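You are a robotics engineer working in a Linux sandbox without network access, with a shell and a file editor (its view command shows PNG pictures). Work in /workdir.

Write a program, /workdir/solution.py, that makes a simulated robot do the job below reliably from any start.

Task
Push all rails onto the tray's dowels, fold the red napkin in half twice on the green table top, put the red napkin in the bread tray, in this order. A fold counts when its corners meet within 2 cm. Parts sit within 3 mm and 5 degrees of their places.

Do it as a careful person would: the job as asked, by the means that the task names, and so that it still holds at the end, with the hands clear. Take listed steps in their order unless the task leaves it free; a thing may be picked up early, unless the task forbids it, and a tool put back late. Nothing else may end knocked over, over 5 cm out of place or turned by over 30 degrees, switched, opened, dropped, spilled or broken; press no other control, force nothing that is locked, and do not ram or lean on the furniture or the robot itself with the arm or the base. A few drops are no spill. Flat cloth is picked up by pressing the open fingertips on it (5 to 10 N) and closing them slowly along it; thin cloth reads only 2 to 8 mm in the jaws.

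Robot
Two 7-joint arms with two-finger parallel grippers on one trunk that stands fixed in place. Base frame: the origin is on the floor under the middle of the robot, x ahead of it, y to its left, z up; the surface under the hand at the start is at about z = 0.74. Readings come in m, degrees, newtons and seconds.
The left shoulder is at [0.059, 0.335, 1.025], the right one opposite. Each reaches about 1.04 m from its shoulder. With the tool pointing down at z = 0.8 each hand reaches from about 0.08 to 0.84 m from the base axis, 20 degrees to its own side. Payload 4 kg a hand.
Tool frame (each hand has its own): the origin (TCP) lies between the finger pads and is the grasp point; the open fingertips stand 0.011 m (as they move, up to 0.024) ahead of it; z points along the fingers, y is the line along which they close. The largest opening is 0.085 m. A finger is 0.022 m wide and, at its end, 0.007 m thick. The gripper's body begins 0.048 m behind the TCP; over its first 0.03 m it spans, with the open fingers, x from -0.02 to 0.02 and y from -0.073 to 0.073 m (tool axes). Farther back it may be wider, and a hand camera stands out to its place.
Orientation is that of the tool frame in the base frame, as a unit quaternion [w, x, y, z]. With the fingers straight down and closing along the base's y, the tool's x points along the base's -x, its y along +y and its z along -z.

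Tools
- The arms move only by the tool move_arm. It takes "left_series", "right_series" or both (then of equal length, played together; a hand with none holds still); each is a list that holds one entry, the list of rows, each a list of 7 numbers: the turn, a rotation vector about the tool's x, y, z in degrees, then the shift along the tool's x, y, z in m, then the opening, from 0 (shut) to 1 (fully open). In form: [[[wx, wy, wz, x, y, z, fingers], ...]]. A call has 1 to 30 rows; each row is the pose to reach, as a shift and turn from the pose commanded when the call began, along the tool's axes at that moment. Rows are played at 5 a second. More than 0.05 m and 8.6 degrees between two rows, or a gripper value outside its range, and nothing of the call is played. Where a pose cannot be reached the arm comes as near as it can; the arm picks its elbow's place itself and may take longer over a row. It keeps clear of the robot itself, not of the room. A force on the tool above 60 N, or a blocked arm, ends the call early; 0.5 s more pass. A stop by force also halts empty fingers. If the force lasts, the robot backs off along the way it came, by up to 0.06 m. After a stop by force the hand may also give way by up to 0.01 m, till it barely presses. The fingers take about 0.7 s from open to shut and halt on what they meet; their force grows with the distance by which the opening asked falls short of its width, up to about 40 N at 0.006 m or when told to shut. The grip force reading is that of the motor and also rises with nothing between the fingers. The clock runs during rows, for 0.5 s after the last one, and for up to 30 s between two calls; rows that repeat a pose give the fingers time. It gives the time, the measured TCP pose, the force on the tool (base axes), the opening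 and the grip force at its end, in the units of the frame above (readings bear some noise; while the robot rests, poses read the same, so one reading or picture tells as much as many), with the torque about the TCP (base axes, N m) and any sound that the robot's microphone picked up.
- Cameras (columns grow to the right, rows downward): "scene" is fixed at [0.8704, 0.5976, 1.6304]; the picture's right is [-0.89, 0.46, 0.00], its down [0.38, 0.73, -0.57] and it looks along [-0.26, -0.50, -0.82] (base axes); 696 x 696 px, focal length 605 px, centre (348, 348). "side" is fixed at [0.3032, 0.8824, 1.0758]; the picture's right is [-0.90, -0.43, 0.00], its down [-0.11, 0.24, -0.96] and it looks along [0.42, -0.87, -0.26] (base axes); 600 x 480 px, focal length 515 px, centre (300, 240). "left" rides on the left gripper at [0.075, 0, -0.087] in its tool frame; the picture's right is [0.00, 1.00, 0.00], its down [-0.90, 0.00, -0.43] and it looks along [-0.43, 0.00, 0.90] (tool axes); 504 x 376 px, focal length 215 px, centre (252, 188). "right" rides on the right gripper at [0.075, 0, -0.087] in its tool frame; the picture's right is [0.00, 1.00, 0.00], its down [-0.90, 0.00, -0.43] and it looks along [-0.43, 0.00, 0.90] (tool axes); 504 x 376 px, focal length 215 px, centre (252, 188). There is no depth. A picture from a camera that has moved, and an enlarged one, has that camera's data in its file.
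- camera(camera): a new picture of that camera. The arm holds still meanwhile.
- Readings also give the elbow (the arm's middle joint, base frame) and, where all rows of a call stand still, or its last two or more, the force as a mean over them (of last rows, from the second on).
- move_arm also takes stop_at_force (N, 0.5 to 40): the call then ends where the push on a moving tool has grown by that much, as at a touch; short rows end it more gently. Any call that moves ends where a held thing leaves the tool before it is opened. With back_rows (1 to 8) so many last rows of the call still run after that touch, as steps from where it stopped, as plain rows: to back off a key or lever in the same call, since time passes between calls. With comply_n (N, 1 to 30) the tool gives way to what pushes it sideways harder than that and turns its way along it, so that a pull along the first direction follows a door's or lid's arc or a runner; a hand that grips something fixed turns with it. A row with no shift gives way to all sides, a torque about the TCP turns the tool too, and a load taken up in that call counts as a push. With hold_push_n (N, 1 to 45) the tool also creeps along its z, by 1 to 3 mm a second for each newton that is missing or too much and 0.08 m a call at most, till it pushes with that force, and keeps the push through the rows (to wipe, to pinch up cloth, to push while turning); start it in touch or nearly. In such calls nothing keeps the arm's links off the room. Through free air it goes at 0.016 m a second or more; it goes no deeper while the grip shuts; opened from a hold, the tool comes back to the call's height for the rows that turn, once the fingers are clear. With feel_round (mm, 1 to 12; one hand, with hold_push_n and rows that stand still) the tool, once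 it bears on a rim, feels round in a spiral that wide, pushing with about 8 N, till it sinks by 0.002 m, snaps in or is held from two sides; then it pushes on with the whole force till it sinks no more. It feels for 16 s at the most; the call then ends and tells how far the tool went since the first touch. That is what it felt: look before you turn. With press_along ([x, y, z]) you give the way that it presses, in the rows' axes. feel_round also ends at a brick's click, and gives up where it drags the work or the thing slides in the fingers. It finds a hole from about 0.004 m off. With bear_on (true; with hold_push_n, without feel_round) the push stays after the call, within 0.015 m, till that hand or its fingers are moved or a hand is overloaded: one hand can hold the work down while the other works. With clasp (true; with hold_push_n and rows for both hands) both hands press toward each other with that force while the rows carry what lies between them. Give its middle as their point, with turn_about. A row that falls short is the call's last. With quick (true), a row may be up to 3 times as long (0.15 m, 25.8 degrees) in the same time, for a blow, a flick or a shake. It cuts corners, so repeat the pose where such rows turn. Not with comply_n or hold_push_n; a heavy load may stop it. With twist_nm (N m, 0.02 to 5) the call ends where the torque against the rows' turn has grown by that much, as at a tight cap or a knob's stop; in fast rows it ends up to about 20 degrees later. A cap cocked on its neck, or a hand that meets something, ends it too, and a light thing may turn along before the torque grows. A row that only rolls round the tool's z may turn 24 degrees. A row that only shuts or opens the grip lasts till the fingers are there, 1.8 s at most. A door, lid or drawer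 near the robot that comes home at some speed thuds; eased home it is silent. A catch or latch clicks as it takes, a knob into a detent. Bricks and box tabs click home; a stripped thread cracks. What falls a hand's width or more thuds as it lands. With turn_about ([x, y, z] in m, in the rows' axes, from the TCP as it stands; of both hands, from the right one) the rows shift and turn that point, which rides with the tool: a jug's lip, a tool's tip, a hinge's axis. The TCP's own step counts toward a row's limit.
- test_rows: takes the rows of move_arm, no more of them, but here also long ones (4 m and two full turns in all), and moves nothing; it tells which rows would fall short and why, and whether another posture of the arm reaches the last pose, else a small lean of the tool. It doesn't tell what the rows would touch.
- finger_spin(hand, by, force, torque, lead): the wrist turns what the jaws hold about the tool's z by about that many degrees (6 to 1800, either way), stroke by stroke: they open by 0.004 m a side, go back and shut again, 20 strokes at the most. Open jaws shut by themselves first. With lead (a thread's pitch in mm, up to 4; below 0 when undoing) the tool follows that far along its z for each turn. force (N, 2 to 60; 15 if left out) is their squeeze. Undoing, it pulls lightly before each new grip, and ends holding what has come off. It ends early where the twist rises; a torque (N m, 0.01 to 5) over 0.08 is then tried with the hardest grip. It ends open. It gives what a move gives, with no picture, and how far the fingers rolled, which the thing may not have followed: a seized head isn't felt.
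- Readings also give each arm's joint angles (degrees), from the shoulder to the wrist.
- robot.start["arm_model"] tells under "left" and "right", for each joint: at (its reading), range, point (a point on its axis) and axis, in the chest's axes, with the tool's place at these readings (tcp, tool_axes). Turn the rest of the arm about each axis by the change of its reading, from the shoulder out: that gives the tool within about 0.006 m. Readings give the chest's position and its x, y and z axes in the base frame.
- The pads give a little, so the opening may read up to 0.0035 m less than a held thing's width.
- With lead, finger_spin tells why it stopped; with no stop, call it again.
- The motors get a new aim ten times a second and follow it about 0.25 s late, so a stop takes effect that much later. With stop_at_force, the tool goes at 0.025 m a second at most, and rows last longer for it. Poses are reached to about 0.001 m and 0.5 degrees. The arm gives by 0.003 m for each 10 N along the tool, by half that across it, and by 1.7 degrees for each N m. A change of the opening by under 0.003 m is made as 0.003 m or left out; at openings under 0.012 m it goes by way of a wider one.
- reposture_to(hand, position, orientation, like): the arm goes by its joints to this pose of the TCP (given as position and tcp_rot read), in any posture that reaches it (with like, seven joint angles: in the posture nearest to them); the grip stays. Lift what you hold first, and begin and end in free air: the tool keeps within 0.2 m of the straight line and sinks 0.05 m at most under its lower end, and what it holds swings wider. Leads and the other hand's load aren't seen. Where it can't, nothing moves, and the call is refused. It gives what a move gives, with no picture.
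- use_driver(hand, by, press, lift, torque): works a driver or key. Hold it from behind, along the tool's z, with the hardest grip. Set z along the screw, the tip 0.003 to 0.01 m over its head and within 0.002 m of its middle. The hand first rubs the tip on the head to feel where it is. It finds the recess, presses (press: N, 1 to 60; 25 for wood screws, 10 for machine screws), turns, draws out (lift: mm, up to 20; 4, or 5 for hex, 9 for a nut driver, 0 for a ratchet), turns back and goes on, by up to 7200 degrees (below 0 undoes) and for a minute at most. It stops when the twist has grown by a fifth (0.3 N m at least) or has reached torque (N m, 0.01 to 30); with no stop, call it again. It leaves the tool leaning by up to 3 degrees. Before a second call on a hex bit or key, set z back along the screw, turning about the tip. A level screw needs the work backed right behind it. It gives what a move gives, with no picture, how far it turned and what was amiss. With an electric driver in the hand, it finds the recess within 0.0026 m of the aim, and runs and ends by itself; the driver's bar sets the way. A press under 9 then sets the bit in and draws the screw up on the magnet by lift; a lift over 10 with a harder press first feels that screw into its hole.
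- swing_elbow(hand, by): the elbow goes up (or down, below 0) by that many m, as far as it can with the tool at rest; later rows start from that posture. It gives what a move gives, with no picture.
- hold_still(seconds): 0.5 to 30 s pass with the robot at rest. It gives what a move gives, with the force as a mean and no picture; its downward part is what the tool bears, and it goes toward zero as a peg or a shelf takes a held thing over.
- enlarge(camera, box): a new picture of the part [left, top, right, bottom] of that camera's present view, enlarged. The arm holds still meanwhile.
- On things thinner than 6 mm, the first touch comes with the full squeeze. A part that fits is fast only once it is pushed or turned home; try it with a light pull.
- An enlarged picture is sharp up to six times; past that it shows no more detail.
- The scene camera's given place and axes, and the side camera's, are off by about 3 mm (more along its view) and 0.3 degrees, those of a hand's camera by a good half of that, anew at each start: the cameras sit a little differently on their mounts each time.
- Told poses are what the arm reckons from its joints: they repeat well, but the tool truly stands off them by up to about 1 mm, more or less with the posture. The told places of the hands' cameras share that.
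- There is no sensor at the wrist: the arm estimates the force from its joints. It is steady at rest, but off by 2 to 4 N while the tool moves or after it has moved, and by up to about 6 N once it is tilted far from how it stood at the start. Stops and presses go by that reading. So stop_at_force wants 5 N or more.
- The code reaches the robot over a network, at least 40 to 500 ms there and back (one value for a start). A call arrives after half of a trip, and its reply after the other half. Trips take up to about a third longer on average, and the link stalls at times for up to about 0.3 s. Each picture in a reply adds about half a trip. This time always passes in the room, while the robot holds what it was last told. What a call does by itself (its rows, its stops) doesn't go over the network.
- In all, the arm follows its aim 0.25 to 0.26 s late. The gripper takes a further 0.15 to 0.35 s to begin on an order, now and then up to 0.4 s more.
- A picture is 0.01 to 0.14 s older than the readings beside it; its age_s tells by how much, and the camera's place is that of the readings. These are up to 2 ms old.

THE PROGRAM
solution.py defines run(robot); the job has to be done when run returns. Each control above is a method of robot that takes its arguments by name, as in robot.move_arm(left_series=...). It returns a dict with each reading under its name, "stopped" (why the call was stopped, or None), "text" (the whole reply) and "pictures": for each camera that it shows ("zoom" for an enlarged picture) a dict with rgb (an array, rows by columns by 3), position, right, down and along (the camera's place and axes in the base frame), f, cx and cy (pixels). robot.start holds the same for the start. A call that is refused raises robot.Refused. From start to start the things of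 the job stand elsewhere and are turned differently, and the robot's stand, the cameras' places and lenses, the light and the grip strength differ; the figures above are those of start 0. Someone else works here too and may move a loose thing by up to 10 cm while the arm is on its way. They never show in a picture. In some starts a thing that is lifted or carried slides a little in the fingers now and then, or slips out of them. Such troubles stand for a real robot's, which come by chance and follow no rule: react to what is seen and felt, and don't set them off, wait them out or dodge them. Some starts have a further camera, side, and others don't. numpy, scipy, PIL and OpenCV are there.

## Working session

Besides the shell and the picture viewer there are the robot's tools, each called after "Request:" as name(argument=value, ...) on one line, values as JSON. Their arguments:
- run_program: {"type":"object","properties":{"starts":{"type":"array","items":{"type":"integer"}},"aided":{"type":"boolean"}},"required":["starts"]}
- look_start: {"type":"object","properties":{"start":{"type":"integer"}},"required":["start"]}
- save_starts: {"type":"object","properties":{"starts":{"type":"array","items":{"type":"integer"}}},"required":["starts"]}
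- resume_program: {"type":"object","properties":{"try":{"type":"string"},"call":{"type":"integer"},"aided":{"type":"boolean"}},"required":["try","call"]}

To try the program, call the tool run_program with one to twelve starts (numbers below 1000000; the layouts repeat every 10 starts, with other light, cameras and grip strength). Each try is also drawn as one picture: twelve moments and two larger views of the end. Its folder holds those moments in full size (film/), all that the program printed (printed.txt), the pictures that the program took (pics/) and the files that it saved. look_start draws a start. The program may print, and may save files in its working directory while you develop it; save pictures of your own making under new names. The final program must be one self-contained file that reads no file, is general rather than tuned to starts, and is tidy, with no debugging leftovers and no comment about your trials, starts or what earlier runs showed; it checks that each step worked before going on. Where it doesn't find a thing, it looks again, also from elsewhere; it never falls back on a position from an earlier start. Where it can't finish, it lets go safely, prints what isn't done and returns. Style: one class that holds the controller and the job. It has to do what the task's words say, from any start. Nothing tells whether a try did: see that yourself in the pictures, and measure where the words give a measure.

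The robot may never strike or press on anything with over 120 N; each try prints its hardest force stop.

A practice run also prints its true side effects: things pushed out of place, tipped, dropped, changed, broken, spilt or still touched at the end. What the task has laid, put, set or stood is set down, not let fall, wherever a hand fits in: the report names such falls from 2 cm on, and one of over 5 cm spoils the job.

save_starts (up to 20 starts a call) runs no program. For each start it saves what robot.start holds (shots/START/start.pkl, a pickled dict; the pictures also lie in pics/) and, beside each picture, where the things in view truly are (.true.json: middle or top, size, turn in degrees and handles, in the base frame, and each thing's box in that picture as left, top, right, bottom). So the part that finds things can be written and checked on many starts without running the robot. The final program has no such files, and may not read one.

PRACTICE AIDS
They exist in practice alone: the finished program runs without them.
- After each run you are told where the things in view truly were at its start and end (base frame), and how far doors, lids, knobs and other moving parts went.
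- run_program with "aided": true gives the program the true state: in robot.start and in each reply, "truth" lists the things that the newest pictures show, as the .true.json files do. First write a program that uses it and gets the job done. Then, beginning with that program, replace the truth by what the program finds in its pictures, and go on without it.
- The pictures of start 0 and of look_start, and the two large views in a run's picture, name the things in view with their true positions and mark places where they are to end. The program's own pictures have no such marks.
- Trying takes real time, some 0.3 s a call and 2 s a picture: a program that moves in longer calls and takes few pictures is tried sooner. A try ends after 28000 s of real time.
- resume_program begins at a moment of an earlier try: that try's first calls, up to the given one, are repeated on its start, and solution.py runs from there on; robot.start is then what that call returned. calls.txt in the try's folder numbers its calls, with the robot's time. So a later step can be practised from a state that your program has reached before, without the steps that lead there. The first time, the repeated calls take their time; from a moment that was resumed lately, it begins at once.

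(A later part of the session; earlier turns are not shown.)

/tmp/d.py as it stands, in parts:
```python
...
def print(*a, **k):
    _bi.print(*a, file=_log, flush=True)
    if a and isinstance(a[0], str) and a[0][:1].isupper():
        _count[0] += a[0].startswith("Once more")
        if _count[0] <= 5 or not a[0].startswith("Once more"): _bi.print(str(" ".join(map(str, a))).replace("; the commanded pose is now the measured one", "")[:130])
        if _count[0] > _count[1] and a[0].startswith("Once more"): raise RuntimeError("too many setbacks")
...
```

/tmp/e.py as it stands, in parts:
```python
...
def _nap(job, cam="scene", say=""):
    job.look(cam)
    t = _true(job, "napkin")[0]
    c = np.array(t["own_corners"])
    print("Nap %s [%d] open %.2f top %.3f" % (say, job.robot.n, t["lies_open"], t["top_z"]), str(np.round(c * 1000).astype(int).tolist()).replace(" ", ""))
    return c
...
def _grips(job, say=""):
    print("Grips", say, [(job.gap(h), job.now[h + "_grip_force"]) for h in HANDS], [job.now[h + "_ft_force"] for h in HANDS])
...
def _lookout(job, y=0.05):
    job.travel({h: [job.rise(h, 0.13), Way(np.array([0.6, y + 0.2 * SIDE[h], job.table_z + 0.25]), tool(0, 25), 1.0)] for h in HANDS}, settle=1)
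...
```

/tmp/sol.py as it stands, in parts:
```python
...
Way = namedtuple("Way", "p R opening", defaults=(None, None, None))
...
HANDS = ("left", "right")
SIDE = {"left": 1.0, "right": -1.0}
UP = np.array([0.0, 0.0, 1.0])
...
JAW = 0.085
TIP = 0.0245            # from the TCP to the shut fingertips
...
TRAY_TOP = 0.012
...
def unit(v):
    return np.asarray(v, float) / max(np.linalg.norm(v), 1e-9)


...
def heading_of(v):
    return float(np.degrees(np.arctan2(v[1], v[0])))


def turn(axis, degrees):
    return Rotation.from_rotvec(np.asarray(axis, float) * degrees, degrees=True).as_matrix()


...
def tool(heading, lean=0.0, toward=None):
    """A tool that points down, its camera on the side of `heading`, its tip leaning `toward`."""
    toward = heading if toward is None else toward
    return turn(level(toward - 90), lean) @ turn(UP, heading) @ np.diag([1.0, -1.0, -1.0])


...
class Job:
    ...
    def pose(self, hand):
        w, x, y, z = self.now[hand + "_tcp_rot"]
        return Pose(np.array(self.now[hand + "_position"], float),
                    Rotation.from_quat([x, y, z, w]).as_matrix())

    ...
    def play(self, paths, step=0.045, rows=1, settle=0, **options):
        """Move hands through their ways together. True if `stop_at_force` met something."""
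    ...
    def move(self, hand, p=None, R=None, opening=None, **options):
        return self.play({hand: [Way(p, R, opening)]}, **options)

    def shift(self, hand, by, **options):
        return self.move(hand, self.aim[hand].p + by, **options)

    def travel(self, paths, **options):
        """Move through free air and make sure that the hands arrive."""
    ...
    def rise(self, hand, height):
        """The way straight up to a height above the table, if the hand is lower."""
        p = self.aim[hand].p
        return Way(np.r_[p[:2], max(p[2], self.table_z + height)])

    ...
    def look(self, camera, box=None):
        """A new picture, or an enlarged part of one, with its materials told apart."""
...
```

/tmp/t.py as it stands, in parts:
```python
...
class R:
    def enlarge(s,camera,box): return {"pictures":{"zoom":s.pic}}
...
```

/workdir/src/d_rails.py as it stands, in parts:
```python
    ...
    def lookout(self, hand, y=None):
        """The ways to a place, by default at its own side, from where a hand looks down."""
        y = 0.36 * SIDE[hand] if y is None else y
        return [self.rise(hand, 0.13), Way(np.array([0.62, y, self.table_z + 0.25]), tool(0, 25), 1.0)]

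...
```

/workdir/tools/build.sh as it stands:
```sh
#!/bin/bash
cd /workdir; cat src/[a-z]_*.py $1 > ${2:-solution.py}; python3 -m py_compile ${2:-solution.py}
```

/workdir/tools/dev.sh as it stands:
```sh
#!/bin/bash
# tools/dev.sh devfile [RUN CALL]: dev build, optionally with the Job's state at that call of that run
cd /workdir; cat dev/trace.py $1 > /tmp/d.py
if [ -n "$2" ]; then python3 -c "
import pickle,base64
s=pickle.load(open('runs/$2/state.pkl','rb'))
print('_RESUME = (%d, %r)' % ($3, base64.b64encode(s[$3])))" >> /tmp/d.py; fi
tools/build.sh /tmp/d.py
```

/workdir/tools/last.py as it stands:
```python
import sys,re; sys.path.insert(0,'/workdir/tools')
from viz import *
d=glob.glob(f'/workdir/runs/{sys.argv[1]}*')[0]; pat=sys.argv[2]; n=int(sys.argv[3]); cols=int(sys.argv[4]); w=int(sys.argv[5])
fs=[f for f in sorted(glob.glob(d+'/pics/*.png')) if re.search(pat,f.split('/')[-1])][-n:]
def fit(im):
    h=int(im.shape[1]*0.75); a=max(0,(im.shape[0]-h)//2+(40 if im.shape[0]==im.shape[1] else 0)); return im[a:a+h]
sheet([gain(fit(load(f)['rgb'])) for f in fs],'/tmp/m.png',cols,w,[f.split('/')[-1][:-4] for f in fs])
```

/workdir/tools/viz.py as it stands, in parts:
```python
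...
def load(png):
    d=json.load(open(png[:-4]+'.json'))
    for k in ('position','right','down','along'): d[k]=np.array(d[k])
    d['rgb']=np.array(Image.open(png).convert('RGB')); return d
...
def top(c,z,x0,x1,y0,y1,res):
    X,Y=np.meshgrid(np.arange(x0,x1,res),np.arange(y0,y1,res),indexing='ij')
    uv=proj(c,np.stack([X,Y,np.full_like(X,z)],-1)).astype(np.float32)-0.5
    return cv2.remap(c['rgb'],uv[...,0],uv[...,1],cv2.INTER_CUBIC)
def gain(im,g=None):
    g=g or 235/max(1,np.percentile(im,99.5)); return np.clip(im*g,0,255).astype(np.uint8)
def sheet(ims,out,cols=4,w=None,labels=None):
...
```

Request:
resume_program(try="035_start3", call=219, aided=true)

```text
start 3: the program ran to its end; ended at 521 s after 91 calls; force stops 0; side effects: none; picture: runs/036_start3/film.png
truly, at the start (base frame, m): short tray rail middle [0.714, 0.057, 0.755], turned 26.0 degrees; short tray rail middle [0.641, 0.372, 0.755], turned -151.0 degrees; short tray rail middle [0.694, 0.165, 0.755], turned 12.0 degrees; long tray rail middle [0.701, 0.235, 0.755], turned -4.0 degrees; long tray rail middle [0.726, 0.281, 0.755], turned -1.0 degrees; red napkin middle [0.696, -0.13, 0.758], its own corners [[0.727, -0.105, 0.741], [0.767, -0.167, 0.759], [0.688, -0.264, 0.741], [0.616, -0.038, 0.741]], 32% lying open; green table top top [0.77, -0.13, 0.74], turned -90.0 degrees; bread tray inside top [0.675, -0.465, 0.752], turned -90.0 degrees; bread tray middle [0.71, -0.465, 0.758], turned -90.0 degrees
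truly, at the end (base frame, m): short tray rail middle [0.867, -0.472, 0.767], turned -91.0 degrees; short tray rail middle [0.556, -0.465, 0.767], turned 89.0 degrees; short tray rail middle [0.797, -0.47, 0.767], turned -91.0 degrees; long tray rail middle [0.709, -0.594, 0.767], turned -1.0 degrees; long tray rail middle [0.714, -0.343, 0.767], turned -1.0 degrees; red napkin middle [0.706, -0.364, 0.768], its own corners [[0.807, -0.251, 0.741], [0.645, -0.414, 0.755], [0.669, -0.461, 0.757], [0.72, -0.209, 0.746]], 30% lying open; green table top top [0.77, -0.13, 0.74], turned -90.0 degrees; bread tray inside top [0.676, -0.468, 0.752], turned -91.0 degrees; bread tray middle [0.712, -0.469, 0.758], turned -91.0 degrees
pinched [(0.002, 30.7), (0.002, 31.0)] [[-3.2, -0.8, 8.8], [-2.7, 0.1, 7.5]]
Nap pinched [227] open 0.83 top 0.767 [[612,180,745],[594,-135,741],[832,-145,763],[850,164,759]]
Grips hung [(0.002, 31.1), (0.002, 31.0)] [[-1.0, 0.3, 1.4], [-0.6, 0.2, -1.0]]
Nap hung [231] open 0.09 top 1.069 [[462,158,1060],[461,-158,1055],[464,-161,757],[469,159,765]]
Nap laid [233] open 0.74 top 0.855 [[808,159,847],[810,-159,843],[578,-160,743],[585,163,741]]
Nap near [236] open 0.55 top 0.798 [[659,158,788],[659,-159,785],[578,-160,743],[585,163,741]]
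Nap over [240] open 0.54 top 0.757 [[617,158,748],[609,-158,744],[560,-160,743],[568,165,741]]
At [array([0.616, 0.139, 0.745]), array([ 0.61 , -0.138,  0.744])]
Nap open [244] open 0.55 top 0.755 [[626,163,744],[601,-156,742],[557,-159,743],[569,167,741]]
Nap fold [249] open 0.55 top 0.755 [[612,165,744],[601,-156,742],[557,-159,743],[569,167,741]]
Slid z 0.0122 [-0.4, -1.0, 4.4] 440.4
Nap turned [257] open 0.54 top 0.755 [[874,63,744],[554,54,742],[548,98,743],[873,106,741]]
Press [np.float64(0.0242), np.float64(0.0239)] [[0.2, -0.4, 5.9], [-1.1, -0.2, 6.9]]
Grips pinched [(0.0085, 29.2), (0.0037, 30.9)] [[-2.2, -1.1, 6.9], [-1.3, 0.8, 7.5]]
Nap pinched [265] open 0.51 top 0.759 [[868,68,745],[572,66,745],[552,88,750],[867,109,741]]
Grips hung [(0.0085, 30.4), (0.0031, 30.8)] [[-0.9, 0.8, 0.5], [-1.3, -0.2, 0.3]]
Nap hung [269] open 0.08 top 1.069 [[451,60,757],[459,65,1059],[430,-71,961],[464,13,726]]
Nap laid [271] open 0.41 top 0.857 [[576,71,742],[807,64,846],[743,-20,744],[542,17,742]]
Nap near [274] open 0.31 top 0.798 [[576,71,741],[631,65,788],[690,-21,747],[542,17,742]]
Nap over [278] open 0.28 top 0.764 [[573,66,741],[588,34,750],[664,-43,742],[532,12,741]]
At [array([0.592, 0.024, 0.748]), array([ 0.59 , -0.087,  0.746])]
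Nap open [282] open 0.29 top 0.765 [[573,65,742],[574,33,742],[665,-43,742],[531,11,742]]
Nap fold [287] open 0.29 top 0.765 [[573,65,742],[574,33,742],[665,-44,742],[531,11,742]]
Press [np.float64(0.0242)] [[0.0, -0.5, 5.8]]
Grips pinched [(0.0853, 0.1), (0.0082, 15.4)] [[-1.5, 0.5, 0.6], [-3.0, -0.6, 8.8]]
Nap pinched [297] open 0.29 top 0.766 [[571,65,741],[575,20,742],[664,-43,742],[532,8,742]]
Nap up [301] open 0.22 top 0.967 [[569,64,741],[629,-14,920],[566,16,785],[532,7,741]]
Nap down [304] open 0.29 top 0.807 [[808,-251,741],[644,-414,756],[662,-462,755],[720,-209,746]]
Nap end [310] open 0.30 top 0.807 [[807,-251,741],[645,-414,755],[669,-461,757],[720,-209,746]]
END call 310 t 519.9
```

```bash
cd /workdir; python3 tools/last.py 036 "zoom" 12 4 400
```

```text
(no output)
```

View /tmp/m.png

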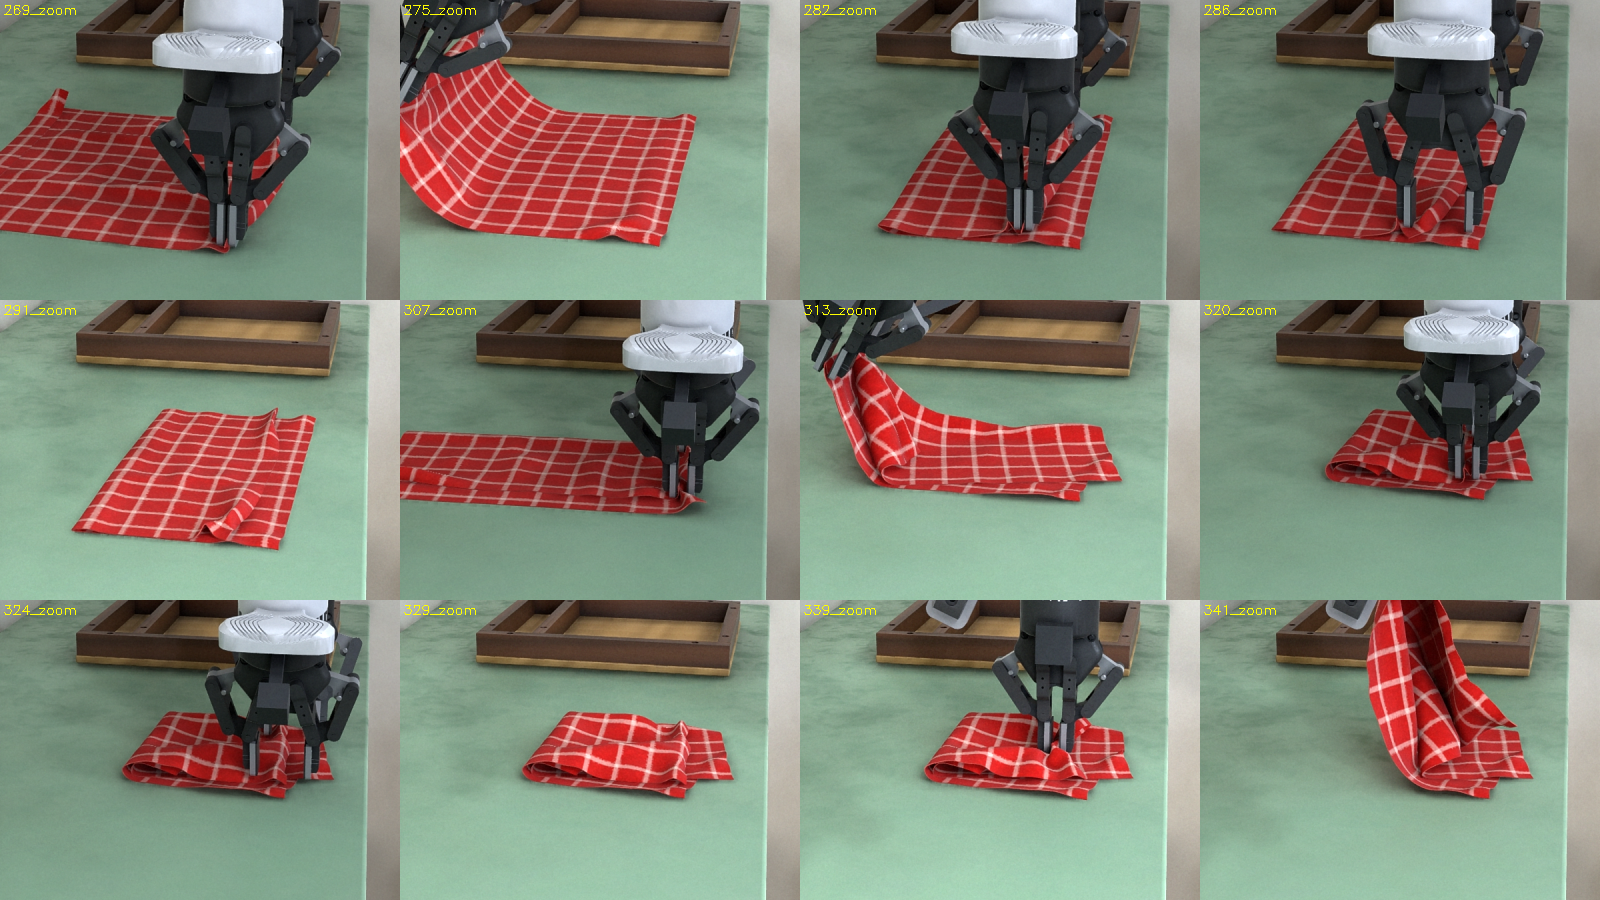

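```bash
cd /workdir
python3 - <<'E'
import numpy as np
from scipy.optimize import brentq
def shape(S,V0,c):
    n=400; ds=S/n; th=0;k=0;x=0;z=0
    for i in range(n):
        s=(i+.5)*ds
        k+= (V0 - s)*np.cos(th)/c**3*ds if False else (V0-s)*np.cos(th)/c**3*ds
        th+=k*ds; x+=np.cos(th)*ds; z+=np.sin(th)*ds
    return th,x,z
for c in (0.017,0.022,0.028):
  for phi in (45,):
    out=[]
    for S in (0.02,0.035,0.05,0.07,0.09,0.11):
        # smallest V0 that reaches phi
        Vs=np.linspace(0,0.12,241); prev=None
        for V in Vs:
            t=shape(S,V,c)[0]
            if t>np.radians(phi): break
            prev=V
        V=brentq(lambda v: shape(S,v,c)[0]-np.radians(phi),prev,V)
        th,x,z=shape(S,V,c); out.append((round((S-x)*1000),round(z*1000)))
    print(c,phi,'(ahead of flap place, height) mm',out)
E
```

```text
0.017 45 (ahead of flap place, height) mm [(1, 5), (4, 12), (10, 25), (27, 47), (48, 68), (69, 89)]
0.022 45 (ahead of flap place, height) mm [(1, 5), (3, 11), (6, 19), (16, 38), (34, 60), (56, 82)]
0.028 45 (ahead of flap place, height) mm [(1, 5), (2, 10), (4, 16), (10, 30), (21, 49), (39, 71)]
```

```bash
cd /workdir; cat > dev/c5.py <<'E'

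def _R(h, lean, splay, heading=0.0): return turn(UP, heading) @ turn([0, -1, 0], lean) @ tool(90 * SIDE[h], -splay)
def _w(h, e, lean, splay, heading=0.0, op=None):
    R = _R(h, lean, splay, heading); return Way(np.asarray(e, float) - TIP * R[:, 2], R, op)
def _pic(job): job.robot.enlarge(camera="side", box=[230, 170, 490, 365])
EX = 0.51
def _drag(job, moves, opening):
    z = job.table_z
    job.travel({h: [job.rise(h, 0.1), Way(np.r_[a[:2], z + 0.07], tool(ha), opening), Way(np.r_[a[:2], z + 0.028])] for h, (a, ha, b, hb) in moves.items()})
    job.play({h: [Way()] for h in moves}, rows=6, hold_push_n=4)
    job.play({h: [Way(np.r_[b[:2], job.aim[h].p[2]], tool(hb))] for h, (a, ha, b, hb) in moves.items()}, step=0.015, hold_push_n=4, settle=1)
    print("Slid", [round(job.pose(h).p[2] - z, 4) for h in moves], [job.now[h + "_ft_force"] for h in moves])
    job.play({h: [Way(job.aim[h].p + 0.07 * UP)] for h in moves})
def _scoop(job, ys, splay, lean=45, op=0.9):
    z = job.table_z; n = np.array([np.cos(np.radians(lean)), 0, np.sin(np.radians(lean))]); d = np.array([n[2], 0, -n[0]])
    def low(h, x, dz, o):
        ext = TIP - 0.013 * o ** 2
        return _w(h, np.array([EX + x, ys[h], z + dz]) + n * o * JAW / 2 + (TIP - ext) * d, lean, splay, 0.0, o)
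    job.travel({h: [job.rise(h, 0.11), low(h, -0.04, 0.06, op), low(h, -0.035, -0.034, op)] for h in ys}, settle=1)
    for h in ys: job.look(h)
    job.play({h: [low(h, -0.005, -0.034, op), low(h, -0.005, 0.001, op)] for h in ys}, step=0.012, settle=1); _pic(job)
    job.play({h: [low(h, -0.005, 0.001, o) for o in np.linspace(op, 0, 7)[1:]] for h in ys}, settle=1)
    _grips(job, "scooped"); _nap(job, say="scooped"); _pic(job)
    print("Joints", [np.round(job.now[h + "_joint angles"]).astype(int).tolist() for h in ys])
    return {h: np.array([EX - 0.005, ys[h], z]) for h in ys}
def _fold(job, held, low, splay, insets):
    z = job.table_z
    T = _scoop(job, {"left": held[0][1] - insets[0], "right": held[1][1] + insets[1]}, splay)
    flap = {h: T[h][0] - held[i][0] for i, h in enumerate(HANDS)}; fl = np.mean(list(flap.values()))
    W = T["left"][1] - T["right"][1]; yc = 0.0
    def go(*pts, **k): job.play({h: [_w(h, [x, yc + SIDE[h] * W / 2, z + dz], lean, splay) for x, dz, lean in pts] for h in HANDS}, **k)
    job.play({h: [Way(job.aim[h].p + [0.0, 0, 0.04])] for h in HANDS}, step=0.02)
    go((0.55, 0.2, 25), (0.5, 0.32, 10), (0.46, 0.32, 10), step=0.04); _grips(job, "hung"); _nap(job, say="hung")
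    go((0.47, 0.25, 10), (0.58, 0.24, 15), (0.68, 0.2, 20), (0.8, 0.11, 30), step=0.035); c = _nap(job, say="laid")
    x = low(c)[0][0] + fl
    go((x + 0.125, 0.15, 35), (x + 0.05, 0.078, 45), step=0.025, settle=1); c = _nap(job, say="near"); _pic(job); job.look("left"); job.look("right")
    ends = low(c)
    along = unit((ends[0] - ends[1]) * [1, 1, 0]); out = np.cross(along, UP); heading = heading_of(out)
    mid = (ends[0] - insets[0] * along + ends[1] + insets[1] * along) / 2
    job.play({h: [_w(h, np.r_[(mid + SIDE[h] * W / 2 * along + (flap[h] + a) * out)[:2], z + dz], 45, splay, heading) for a, dz in ((0.016, 0.042), (0.004, 0.016 + splay * 0.0002))] for h in HANDS}, step=0.015, settle=1); _nap(job, say="over"); _pic(job)
    print("At", [np.round(job.pose(h).p + TIP * job.pose(h).R[:, 2], 3) for h in HANDS], np.round(list(flap.values()), 3))
    job.play({h: [Way(opening=0.17)] for h in HANDS}, settle=1)
    job.play({h: [Way(job.aim[h].p - 0.04 * out + [0, 0, 0.012]), Way(job.aim[h].p - 0.045 * out + [0, 0, 0.08])] for h in HANDS}, step=0.015)
    _lookout(job, yc); c = _nap(job, say="fold"); _pic(job); job.look("left")
    return c
def _carry(job, y, mid):
    z = job.table_z; h = "right"
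    E = _scoop(job, {h: y}, 0)[h]
    t = job.tray.p + [-0.035, y - mid, 0]; f = z + TRAY_TOP
    def go(*pts, **k): job.play({h: [_w(h, p, lean, 0) for p, lean in pts]}, **k)
    go((E + [0.0, 0, 0.04], 45), (E + [0.08, 0, 0.21], 15), step=0.035); _nap(job, say="up")
    go(([t[0] + 0.085, t[1], f + 0.2], 15), ([t[0] + 0.085, t[1], f + 0.15], 15), step=0.04, settle=1)
    go(([t[0] + 0.04, t[1], f + 0.11], 20), ([t[0] - 0.05, t[1], f + 0.018], 32), step=0.02, settle=1); _nap(job, say="down"); job.look(h)
    job.move(h, opening=0.25, settle=1)
    job.shift(h, -0.07 * job.aim[h].R[:, 2], step=0.015)
    job.travel({h: [Way(np.r_[t[:2] + [-0.1, 0], z + 0.2], tool(0, 25), 1.0)]}); job.look(h); _nap(job, say="end")
def _main(job):
    c = _nap(job, say="start")
    along = unit((c[0] - c[1]) * [1, 1, 0]); out = np.cross(along, UP); hd = heading_of(out)
    _drag(job, {h: (c[i] + 0.055 * out - SIDE[h] * 0.04 * along, hd, np.array([EX - 0.028 + 0.055, SIDE[h] * (np.linalg.norm(c[0] - c[1]) / 2 - 0.04)]), 0) for i, h in enumerate(HANDS)}, 0.5)
    c = _nap(job, say="slid"); _pic(job)
    c = _fold(job, [c[0], c[1]], lambda c: [c[3], c[2]], 0, (0.022, 0.022))
    if max(np.linalg.norm(c[0] - c[3]), np.linalg.norm(c[1] - c[2])) > 0.022: return
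    along = unit((c[3] - c[2]) * [1, 1, 0]); out = np.cross(along, UP)
    job.travel({"left": job.lookout("left")})
    _drag(job, {"right": (c.mean(0) + 0.08 * out, heading_of(out), np.array([EX - 0.028 + 0.1625, 0]), -90)}, 1.0)
    c = _nap(job, say="turned")
    a = (c[1] + c[2]) / 2
    def low(c): return [(c[0] + c[3]) / 2, (c[0] + c[3]) / 2 - [0, 0.16, 0]]
    c = _fold(job, [a, a - [0, 0.16, 0]], low, 13, (0.02, 0.03))
    if np.ptp(c, axis=0).max() > 0.03: return
    m = c.mean(0); job.travel({"left": job.lookout("left")})
    _drag(job, {"right": (m + [0.075, -0.08, 0], -90, np.array([EX - 0.028 + 0.075, -0.08]), -90)}, 1.0)
    m = _nap(job, say="slid").mean(0)
    _carry(job, m[1] - 0.05, m[1] - 0.08)
E
cat dev/c0.py dev/c5.py > /tmp/e.py; tools/dev.sh /tmp/e.py 035_start3 219
```

```text
(no output)
```

Request:
resume_program(try="035_start3", call=219, aided=true)

```text
start 3: the program ran to its end; ended at 463 s after 49 calls; force stops 0; side effects: napkin is still touched; picture: runs/037_start3/film.png
truly, at the start (base frame, m): short tray rail middle [0.714, 0.057, 0.755], turned 26.0 degrees; short tray rail middle [0.641, 0.372, 0.755], turned -151.0 degrees; short tray rail middle [0.694, 0.165, 0.755], turned 12.0 degrees; long tray rail middle [0.701, 0.235, 0.755], turned -4.0 degrees; long tray rail middle [0.726, 0.281, 0.755], turned -1.0 degrees; red napkin middle [0.696, -0.13, 0.758], its own corners [[0.727, -0.105, 0.741], [0.767, -0.167, 0.759], [0.688, -0.264, 0.741], [0.616, -0.038, 0.741]], 32% lying open; green table top top [0.77, -0.13, 0.74], turned -90.0 degrees; bread tray inside top [0.675, -0.465, 0.752], turned -90.0 degrees; bread tray middle [0.71, -0.465, 0.758], turned -90.0 degrees
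truly, at the end (base frame, m): short tray rail middle [0.867, -0.472, 0.767], turned -91.0 degrees; short tray rail middle [0.556, -0.465, 0.767], turned 89.0 degrees; short tray rail middle [0.797, -0.47, 0.767], turned -91.0 degrees; long tray rail middle [0.709, -0.594, 0.767], turned -1.0 degrees; long tray rail middle [0.714, -0.343, 0.767], turned -1.0 degrees; red napkin middle [0.633, 0.007, 0.747], its own corners [[0.744, 0.147, 0.742], [0.476, 0.001, 0.808], [0.477, 0.004, 0.806], [0.743, 0.147, 0.741]], 49% lying open; green table top top [0.77, -0.13, 0.74], turned -90.0 degrees; bread tray inside top [0.676, -0.468, 0.752], turned -91.0 degrees; bread tray middle [0.712, -0.469, 0.758], turned -91.0 degrees
Nap start [220] open 0.87 top 0.768 [[588,185,744],[569,-136,741],[836,-144,764],[855,163,761]]
Slid [np.float64(0.0233), np.float64(0.0234)] [[0.6, 0.4, 3.1], [-0.5, 0.6, 2.1]]
Nap slid [225] open 0.87 top 0.767 [[483,161,738],[485,-160,732],[751,-154,764],[752,154,760]]
Grips scooped [(0.0017, 30.8), (0.0017, 30.5)] [[-3.9, 0.2, 3.8], [-3.0, 0.2, 7.2]]
Nap scooped [233] open 0.86 top 0.767 [[488,159,758],[488,-157,758],[749,-155,764],[748,154,759]]
Joints [[46, 51, 5, 138, -35, -49, -102], [76, 61, 46, 138, 3, -38, -152]]
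Grips hung [(0.0017, 30.5), (0.0017, 31.5)] [[-0.2, -0.8, 0.0], [0.0, 0.7, 0.1]]
Nap hung [237] open 0.10 top 1.081 [[457,159,1080],[456,-159,1079],[474,-159,756],[477,158,765]]
Nap laid [239] open 0.77 top 0.867 [[788,160,866],[788,-160,866],[551,-162,744],[555,163,741]]
Nap near [241] open 0.50 top 0.832 [[610,159,831],[610,-158,831],[550,-162,744],[556,163,741]]
Nap over [246] open 0.50 top 0.771 [[565,159,770],[558,-158,769],[550,-162,744],[555,163,741]]
At [array([0.58 , 0.139, 0.754]), array([ 0.573, -0.139,  0.754])] [0.022 0.02 ]
Nap fold [251] open 0.51 top 0.748 [[556,163,742],[550,-160,743],[549,-161,742],[555,163,741]]
Slid [np.float64(0.0121)] [[-1.1, -1.0, 4.8]]
Nap turned [259] open 0.51 top 0.747 [[752,150,742],[469,4,726],[468,4,724],[751,150,741]]
Grips scooped [(0.002, 31.3), (0.0007, 30.0)] [[-6.7, 2.3, 8.9], [-9.3, -2.6, 4.5]]
Nap scooped [266] open 0.50 top 0.774 [[748,149,742],[475,1,774],[476,4,772],[748,149,741]]
Joints [[23, 61, -40, 125, -46, -67, -69], [34, 54, 4, 144, -8, -63, -110]]
Crash etback(stopped)
<run_path>.Setback: stopped in row 2 (right hand): the held thing left the tool

END call 268 t 462.9
```

```bash
cd /workdir; head -14 runs/037_start3/log.txt | cut -c1-200; python3 tools/last.py 037 "zoom" 12 4 400
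```

```text
Nap start [220] open 0.87 top 0.768 [[588,185,744],[569,-136,741],[836,-144,764],[855,163,761]]
Slid [np.float64(0.0233), np.float64(0.0234)] [[0.6, 0.4, 3.1], [-0.5, 0.6, 2.1]]
Nap slid [225] open 0.87 top 0.767 [[483,161,738],[485,-160,732],[751,-154,764],[752,154,760]]
Grips scooped [(0.0017, 30.8), (0.0017, 30.5)] [[-3.9, 0.2, 3.8], [-3.0, 0.2, 7.2]]
Nap scooped [233] open 0.86 top 0.767 [[488,159,758],[488,-157,758],[749,-155,764],[748,154,759]]
Joints [[46, 51, 5, 138, -35, -49, -102], [76, 61, 46, 138, 3, -38, -152]]
Grips hung [(0.0017, 30.5), (0.0017, 31.5)] [[-0.2, -0.8, 0.0], [0.0, 0.7, 0.1]]
Nap hung [237] open 0.10 top 1.081 [[457,159,1080],[456,-159,1079],[474,-159,756],[477,158,765]]
Nap laid [239] open 0.77 top 0.867 [[788,160,866],[788,-160,866],[551,-162,744],[555,163,741]]
Nap near [241] open 0.50 top 0.832 [[610,159,831],[610,-158,831],[550,-162,744],[556,163,741]]
Nap over [246] open 0.50 top 0.771 [[565,159,770],[558,-158,769],[550,-162,744],[555,163,741]]
At [array([0.58 , 0.139, 0.754]), array([ 0.573, -0.139,  0.754])] [0.022 0.02 ]
Nap fold [251] open 0.51 top 0.748 [[556,163,742],[550,-160,743],[549,-161,742],[555,163,741]]
Slid [np.float64(0.0121)] [[-1.1, -1.0, 4.8]]
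```

View /tmp/m.png

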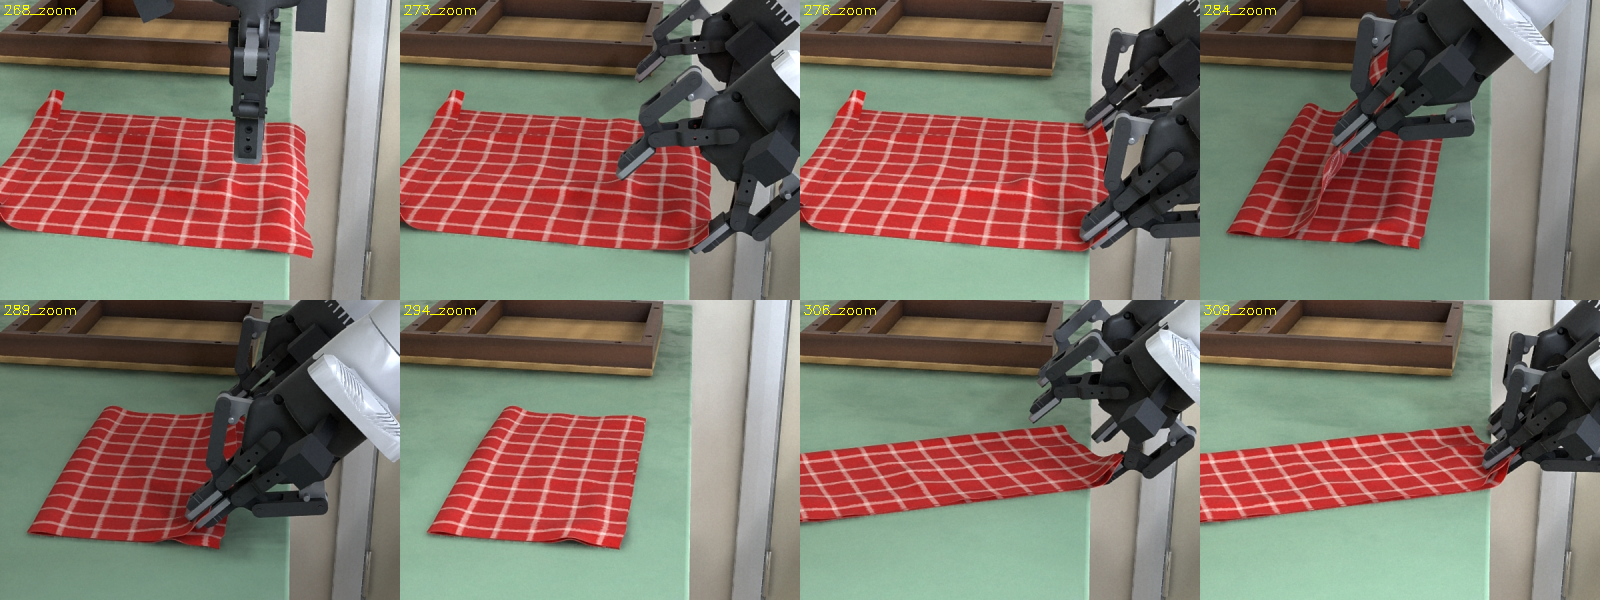

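```bash
cd /workdir
tools/build.sh "" /tmp/sol.py; ls runs | head -40 | tr '\n' ' '; python3 - <<'E'
import sys; sys.path.insert(0,'tools')
from viz import *
import os
ims=[];lab=[]
for r in ('024_start3','024_start5','023_start14','023_start11','023_start10','022_start13','022_start18','022_start15'):
    fs=sorted(glob.glob(f'runs/{r}/pics/*_right.png'))
    if not fs: continue
    best=[]
    for f in fs:
        d=json.load(open(f[:-4]+'.json'))
        if d['position'][2]>1.0 and abs(d['position'][1]+0.12)<0.03: best.append(f)
    if not best: continue
    c=load(best[-1]); ims.append(gain(top(c,0.742,0.5,0.9,-0.35,0.1,0.001))[::-1,::-1]); lab.append(r+os.path.basename(best[-1]))
sheet(ims,'/tmp/m.png',3,None,lab)
E
```

```text
002_start0 003_start0 004_start0 005_start0 006_start0 006_start2 007_start0 008_start0 008_start1 009_start0 010_start0 010_start1 010_start2 010_start3 010_start4 010_start5 010_start6 010_start7 011_start1 011_start4 011_start6 012_start1 013_start6 014_start1 015_start6 016_start1 016_start4 016_start6 017_start2 017_start3 017_start4 017_start5 017_start7 017_start8 017_start9 018_start8 019_start5 020_start4 021_start4 022_start10 
```

View /tmp/m.png

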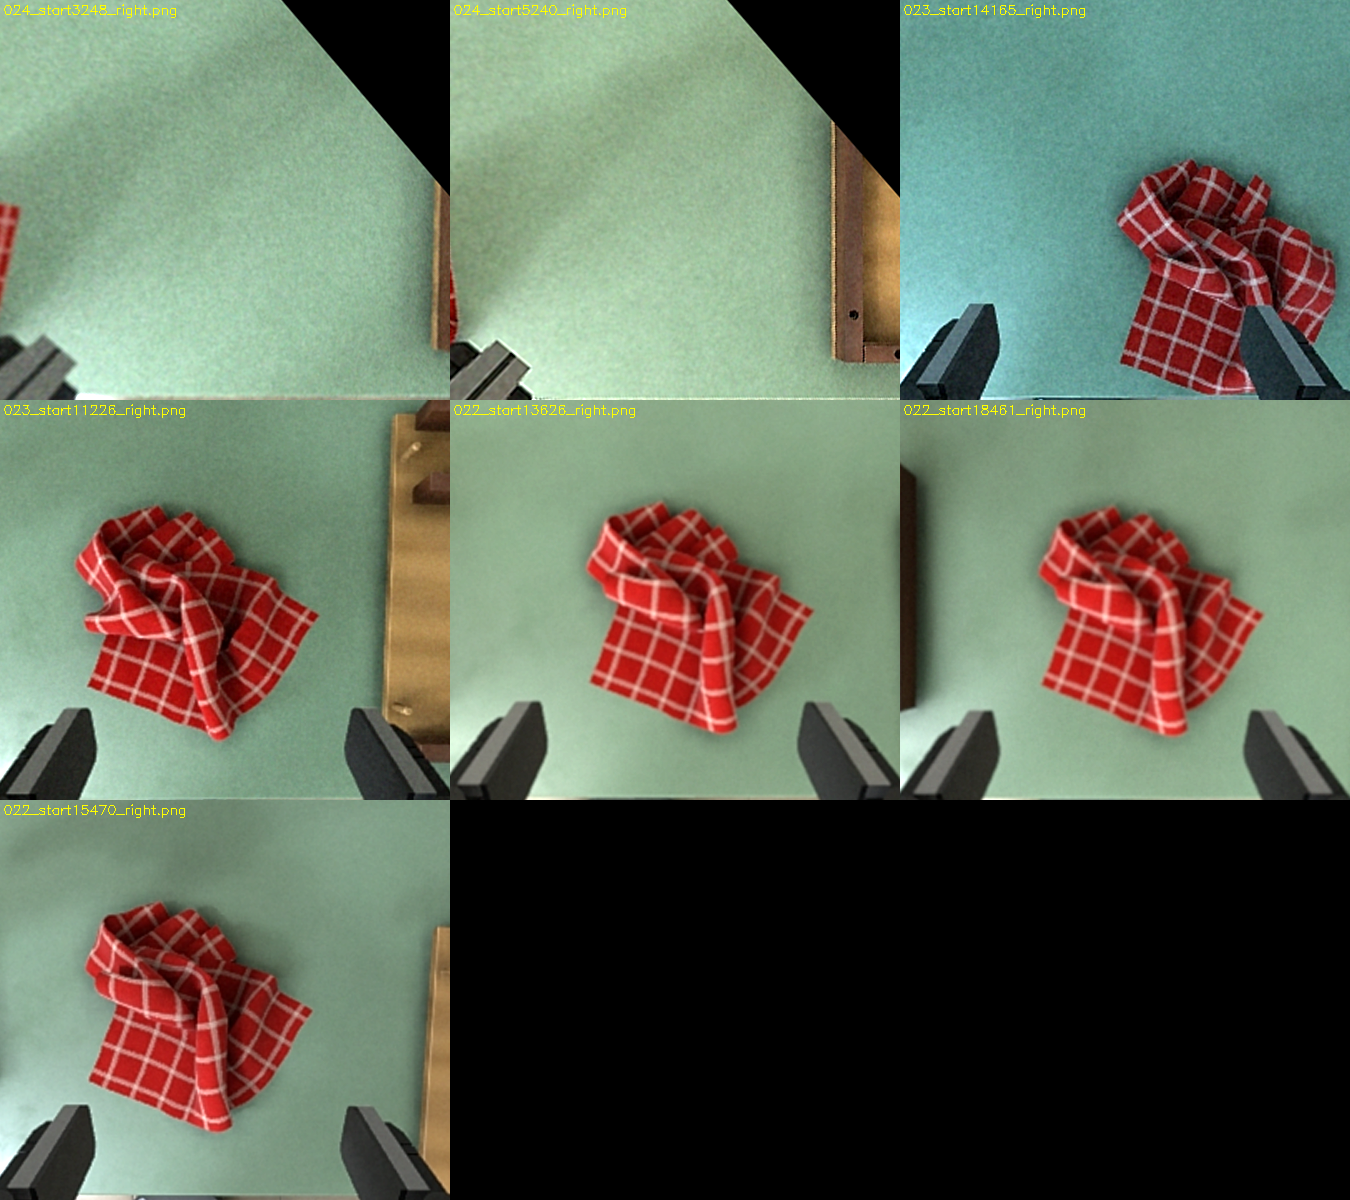

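```bash
cd /workdir; cat > tools/crum.py <<'E'
import sys; sys.path.insert(0,'/workdir/tools')
from viz import *
import os,re
def truth(s):
    for f in glob.glob(f'/workdir/shots/{s}/pics/*scene.true.json')+glob.glob(f'/workdir/shots/{s}/*scene.true.json'):
        t=json.load(open(f)); t=t if isinstance(t,list) else t.get('things',t)
        return np.array([x for x in t if 'napkin' in x['name'] and 'own_corners' in x][0]['own_corners'])
def surveys():
    out={}
    for d in sorted(glob.glob('/workdir/runs/0[12]*')):
        s=int(d.split('start')[-1])
        for f in sorted(glob.glob(d+'/pics/*_right.png'))[:6]:
            j=json.load(open(f[:-4]+'.json'))
            if j['position'][2]>1.0 and abs(j['position'][1]+0.12)<0.03 and '000_' not in f: out.setdefault(s,f); break
    return out
if __name__=='__main__':
    S=surveys(); print(sorted(S)); ims=[];lab=[]
    for s in range(10):
        f=S.get(s) or S.get(s+10); t=truth(s); m=t.mean(0); x0,y0=m[0]-0.17,m[1]-0.17
        im=np.ascontiguousarray(gain(top(load(f),0.742,x0,x0+0.34,y0,y0+0.34,0.001)))
        for i,p in enumerate(t): cv2.circle(im,(int((p[1]-y0)*1000),int((p[0]-x0)*1000)),5,[(255,255,0),(0,255,255),(0,0,255),(255,0,255)][i],1)
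        ims.append(im[::-1,::-1]); lab.append(str(s)); print(s,(t*1000).astype(int).tolist())
    sheet(ims,'/tmp/m.png',5,None,lab)
E
python3 tools/crum.py
```

```text
[0, 1, 2, 3, 4, 5, 6, 7, 8, 9, 10, 11, 13, 14, 15, 16, 18]
0 [[727, -55, 741], [767, -117, 759], [688, -214, 741], [616, 12, 741]]
1 [[727, -55, 741], [767, -117, 759], [688, -214, 741], [616, 12, 741]]
2 [[724, -92, 740], [780, -139, 757], [687, -262, 741], [578, -15, 741]]
3 [[727, -105, 741], [767, -167, 759], [688, -264, 741], [616, -38, 741]]
4 [[674, -182, 741], [724, -252, 760], [641, -310, 741], [537, -122, 742]]
5 [[727, -55, 741], [767, -117, 759], [688, -214, 741], [616, 12, 741]]
6 [[727, -5, 741], [767, -67, 759], [688, -164, 741], [616, 62, 741]]
7 [[690, -109, 741], [746, -174, 756], [667, -251, 742], [570, -11, 741]]
8 [[727, -105, 741], [767, -167, 759], [688, -264, 741], [616, -38, 741]]
9 [[732, -104, 741], [778, -134, 766], [670, -257, 741], [600, -18, 741]]
```

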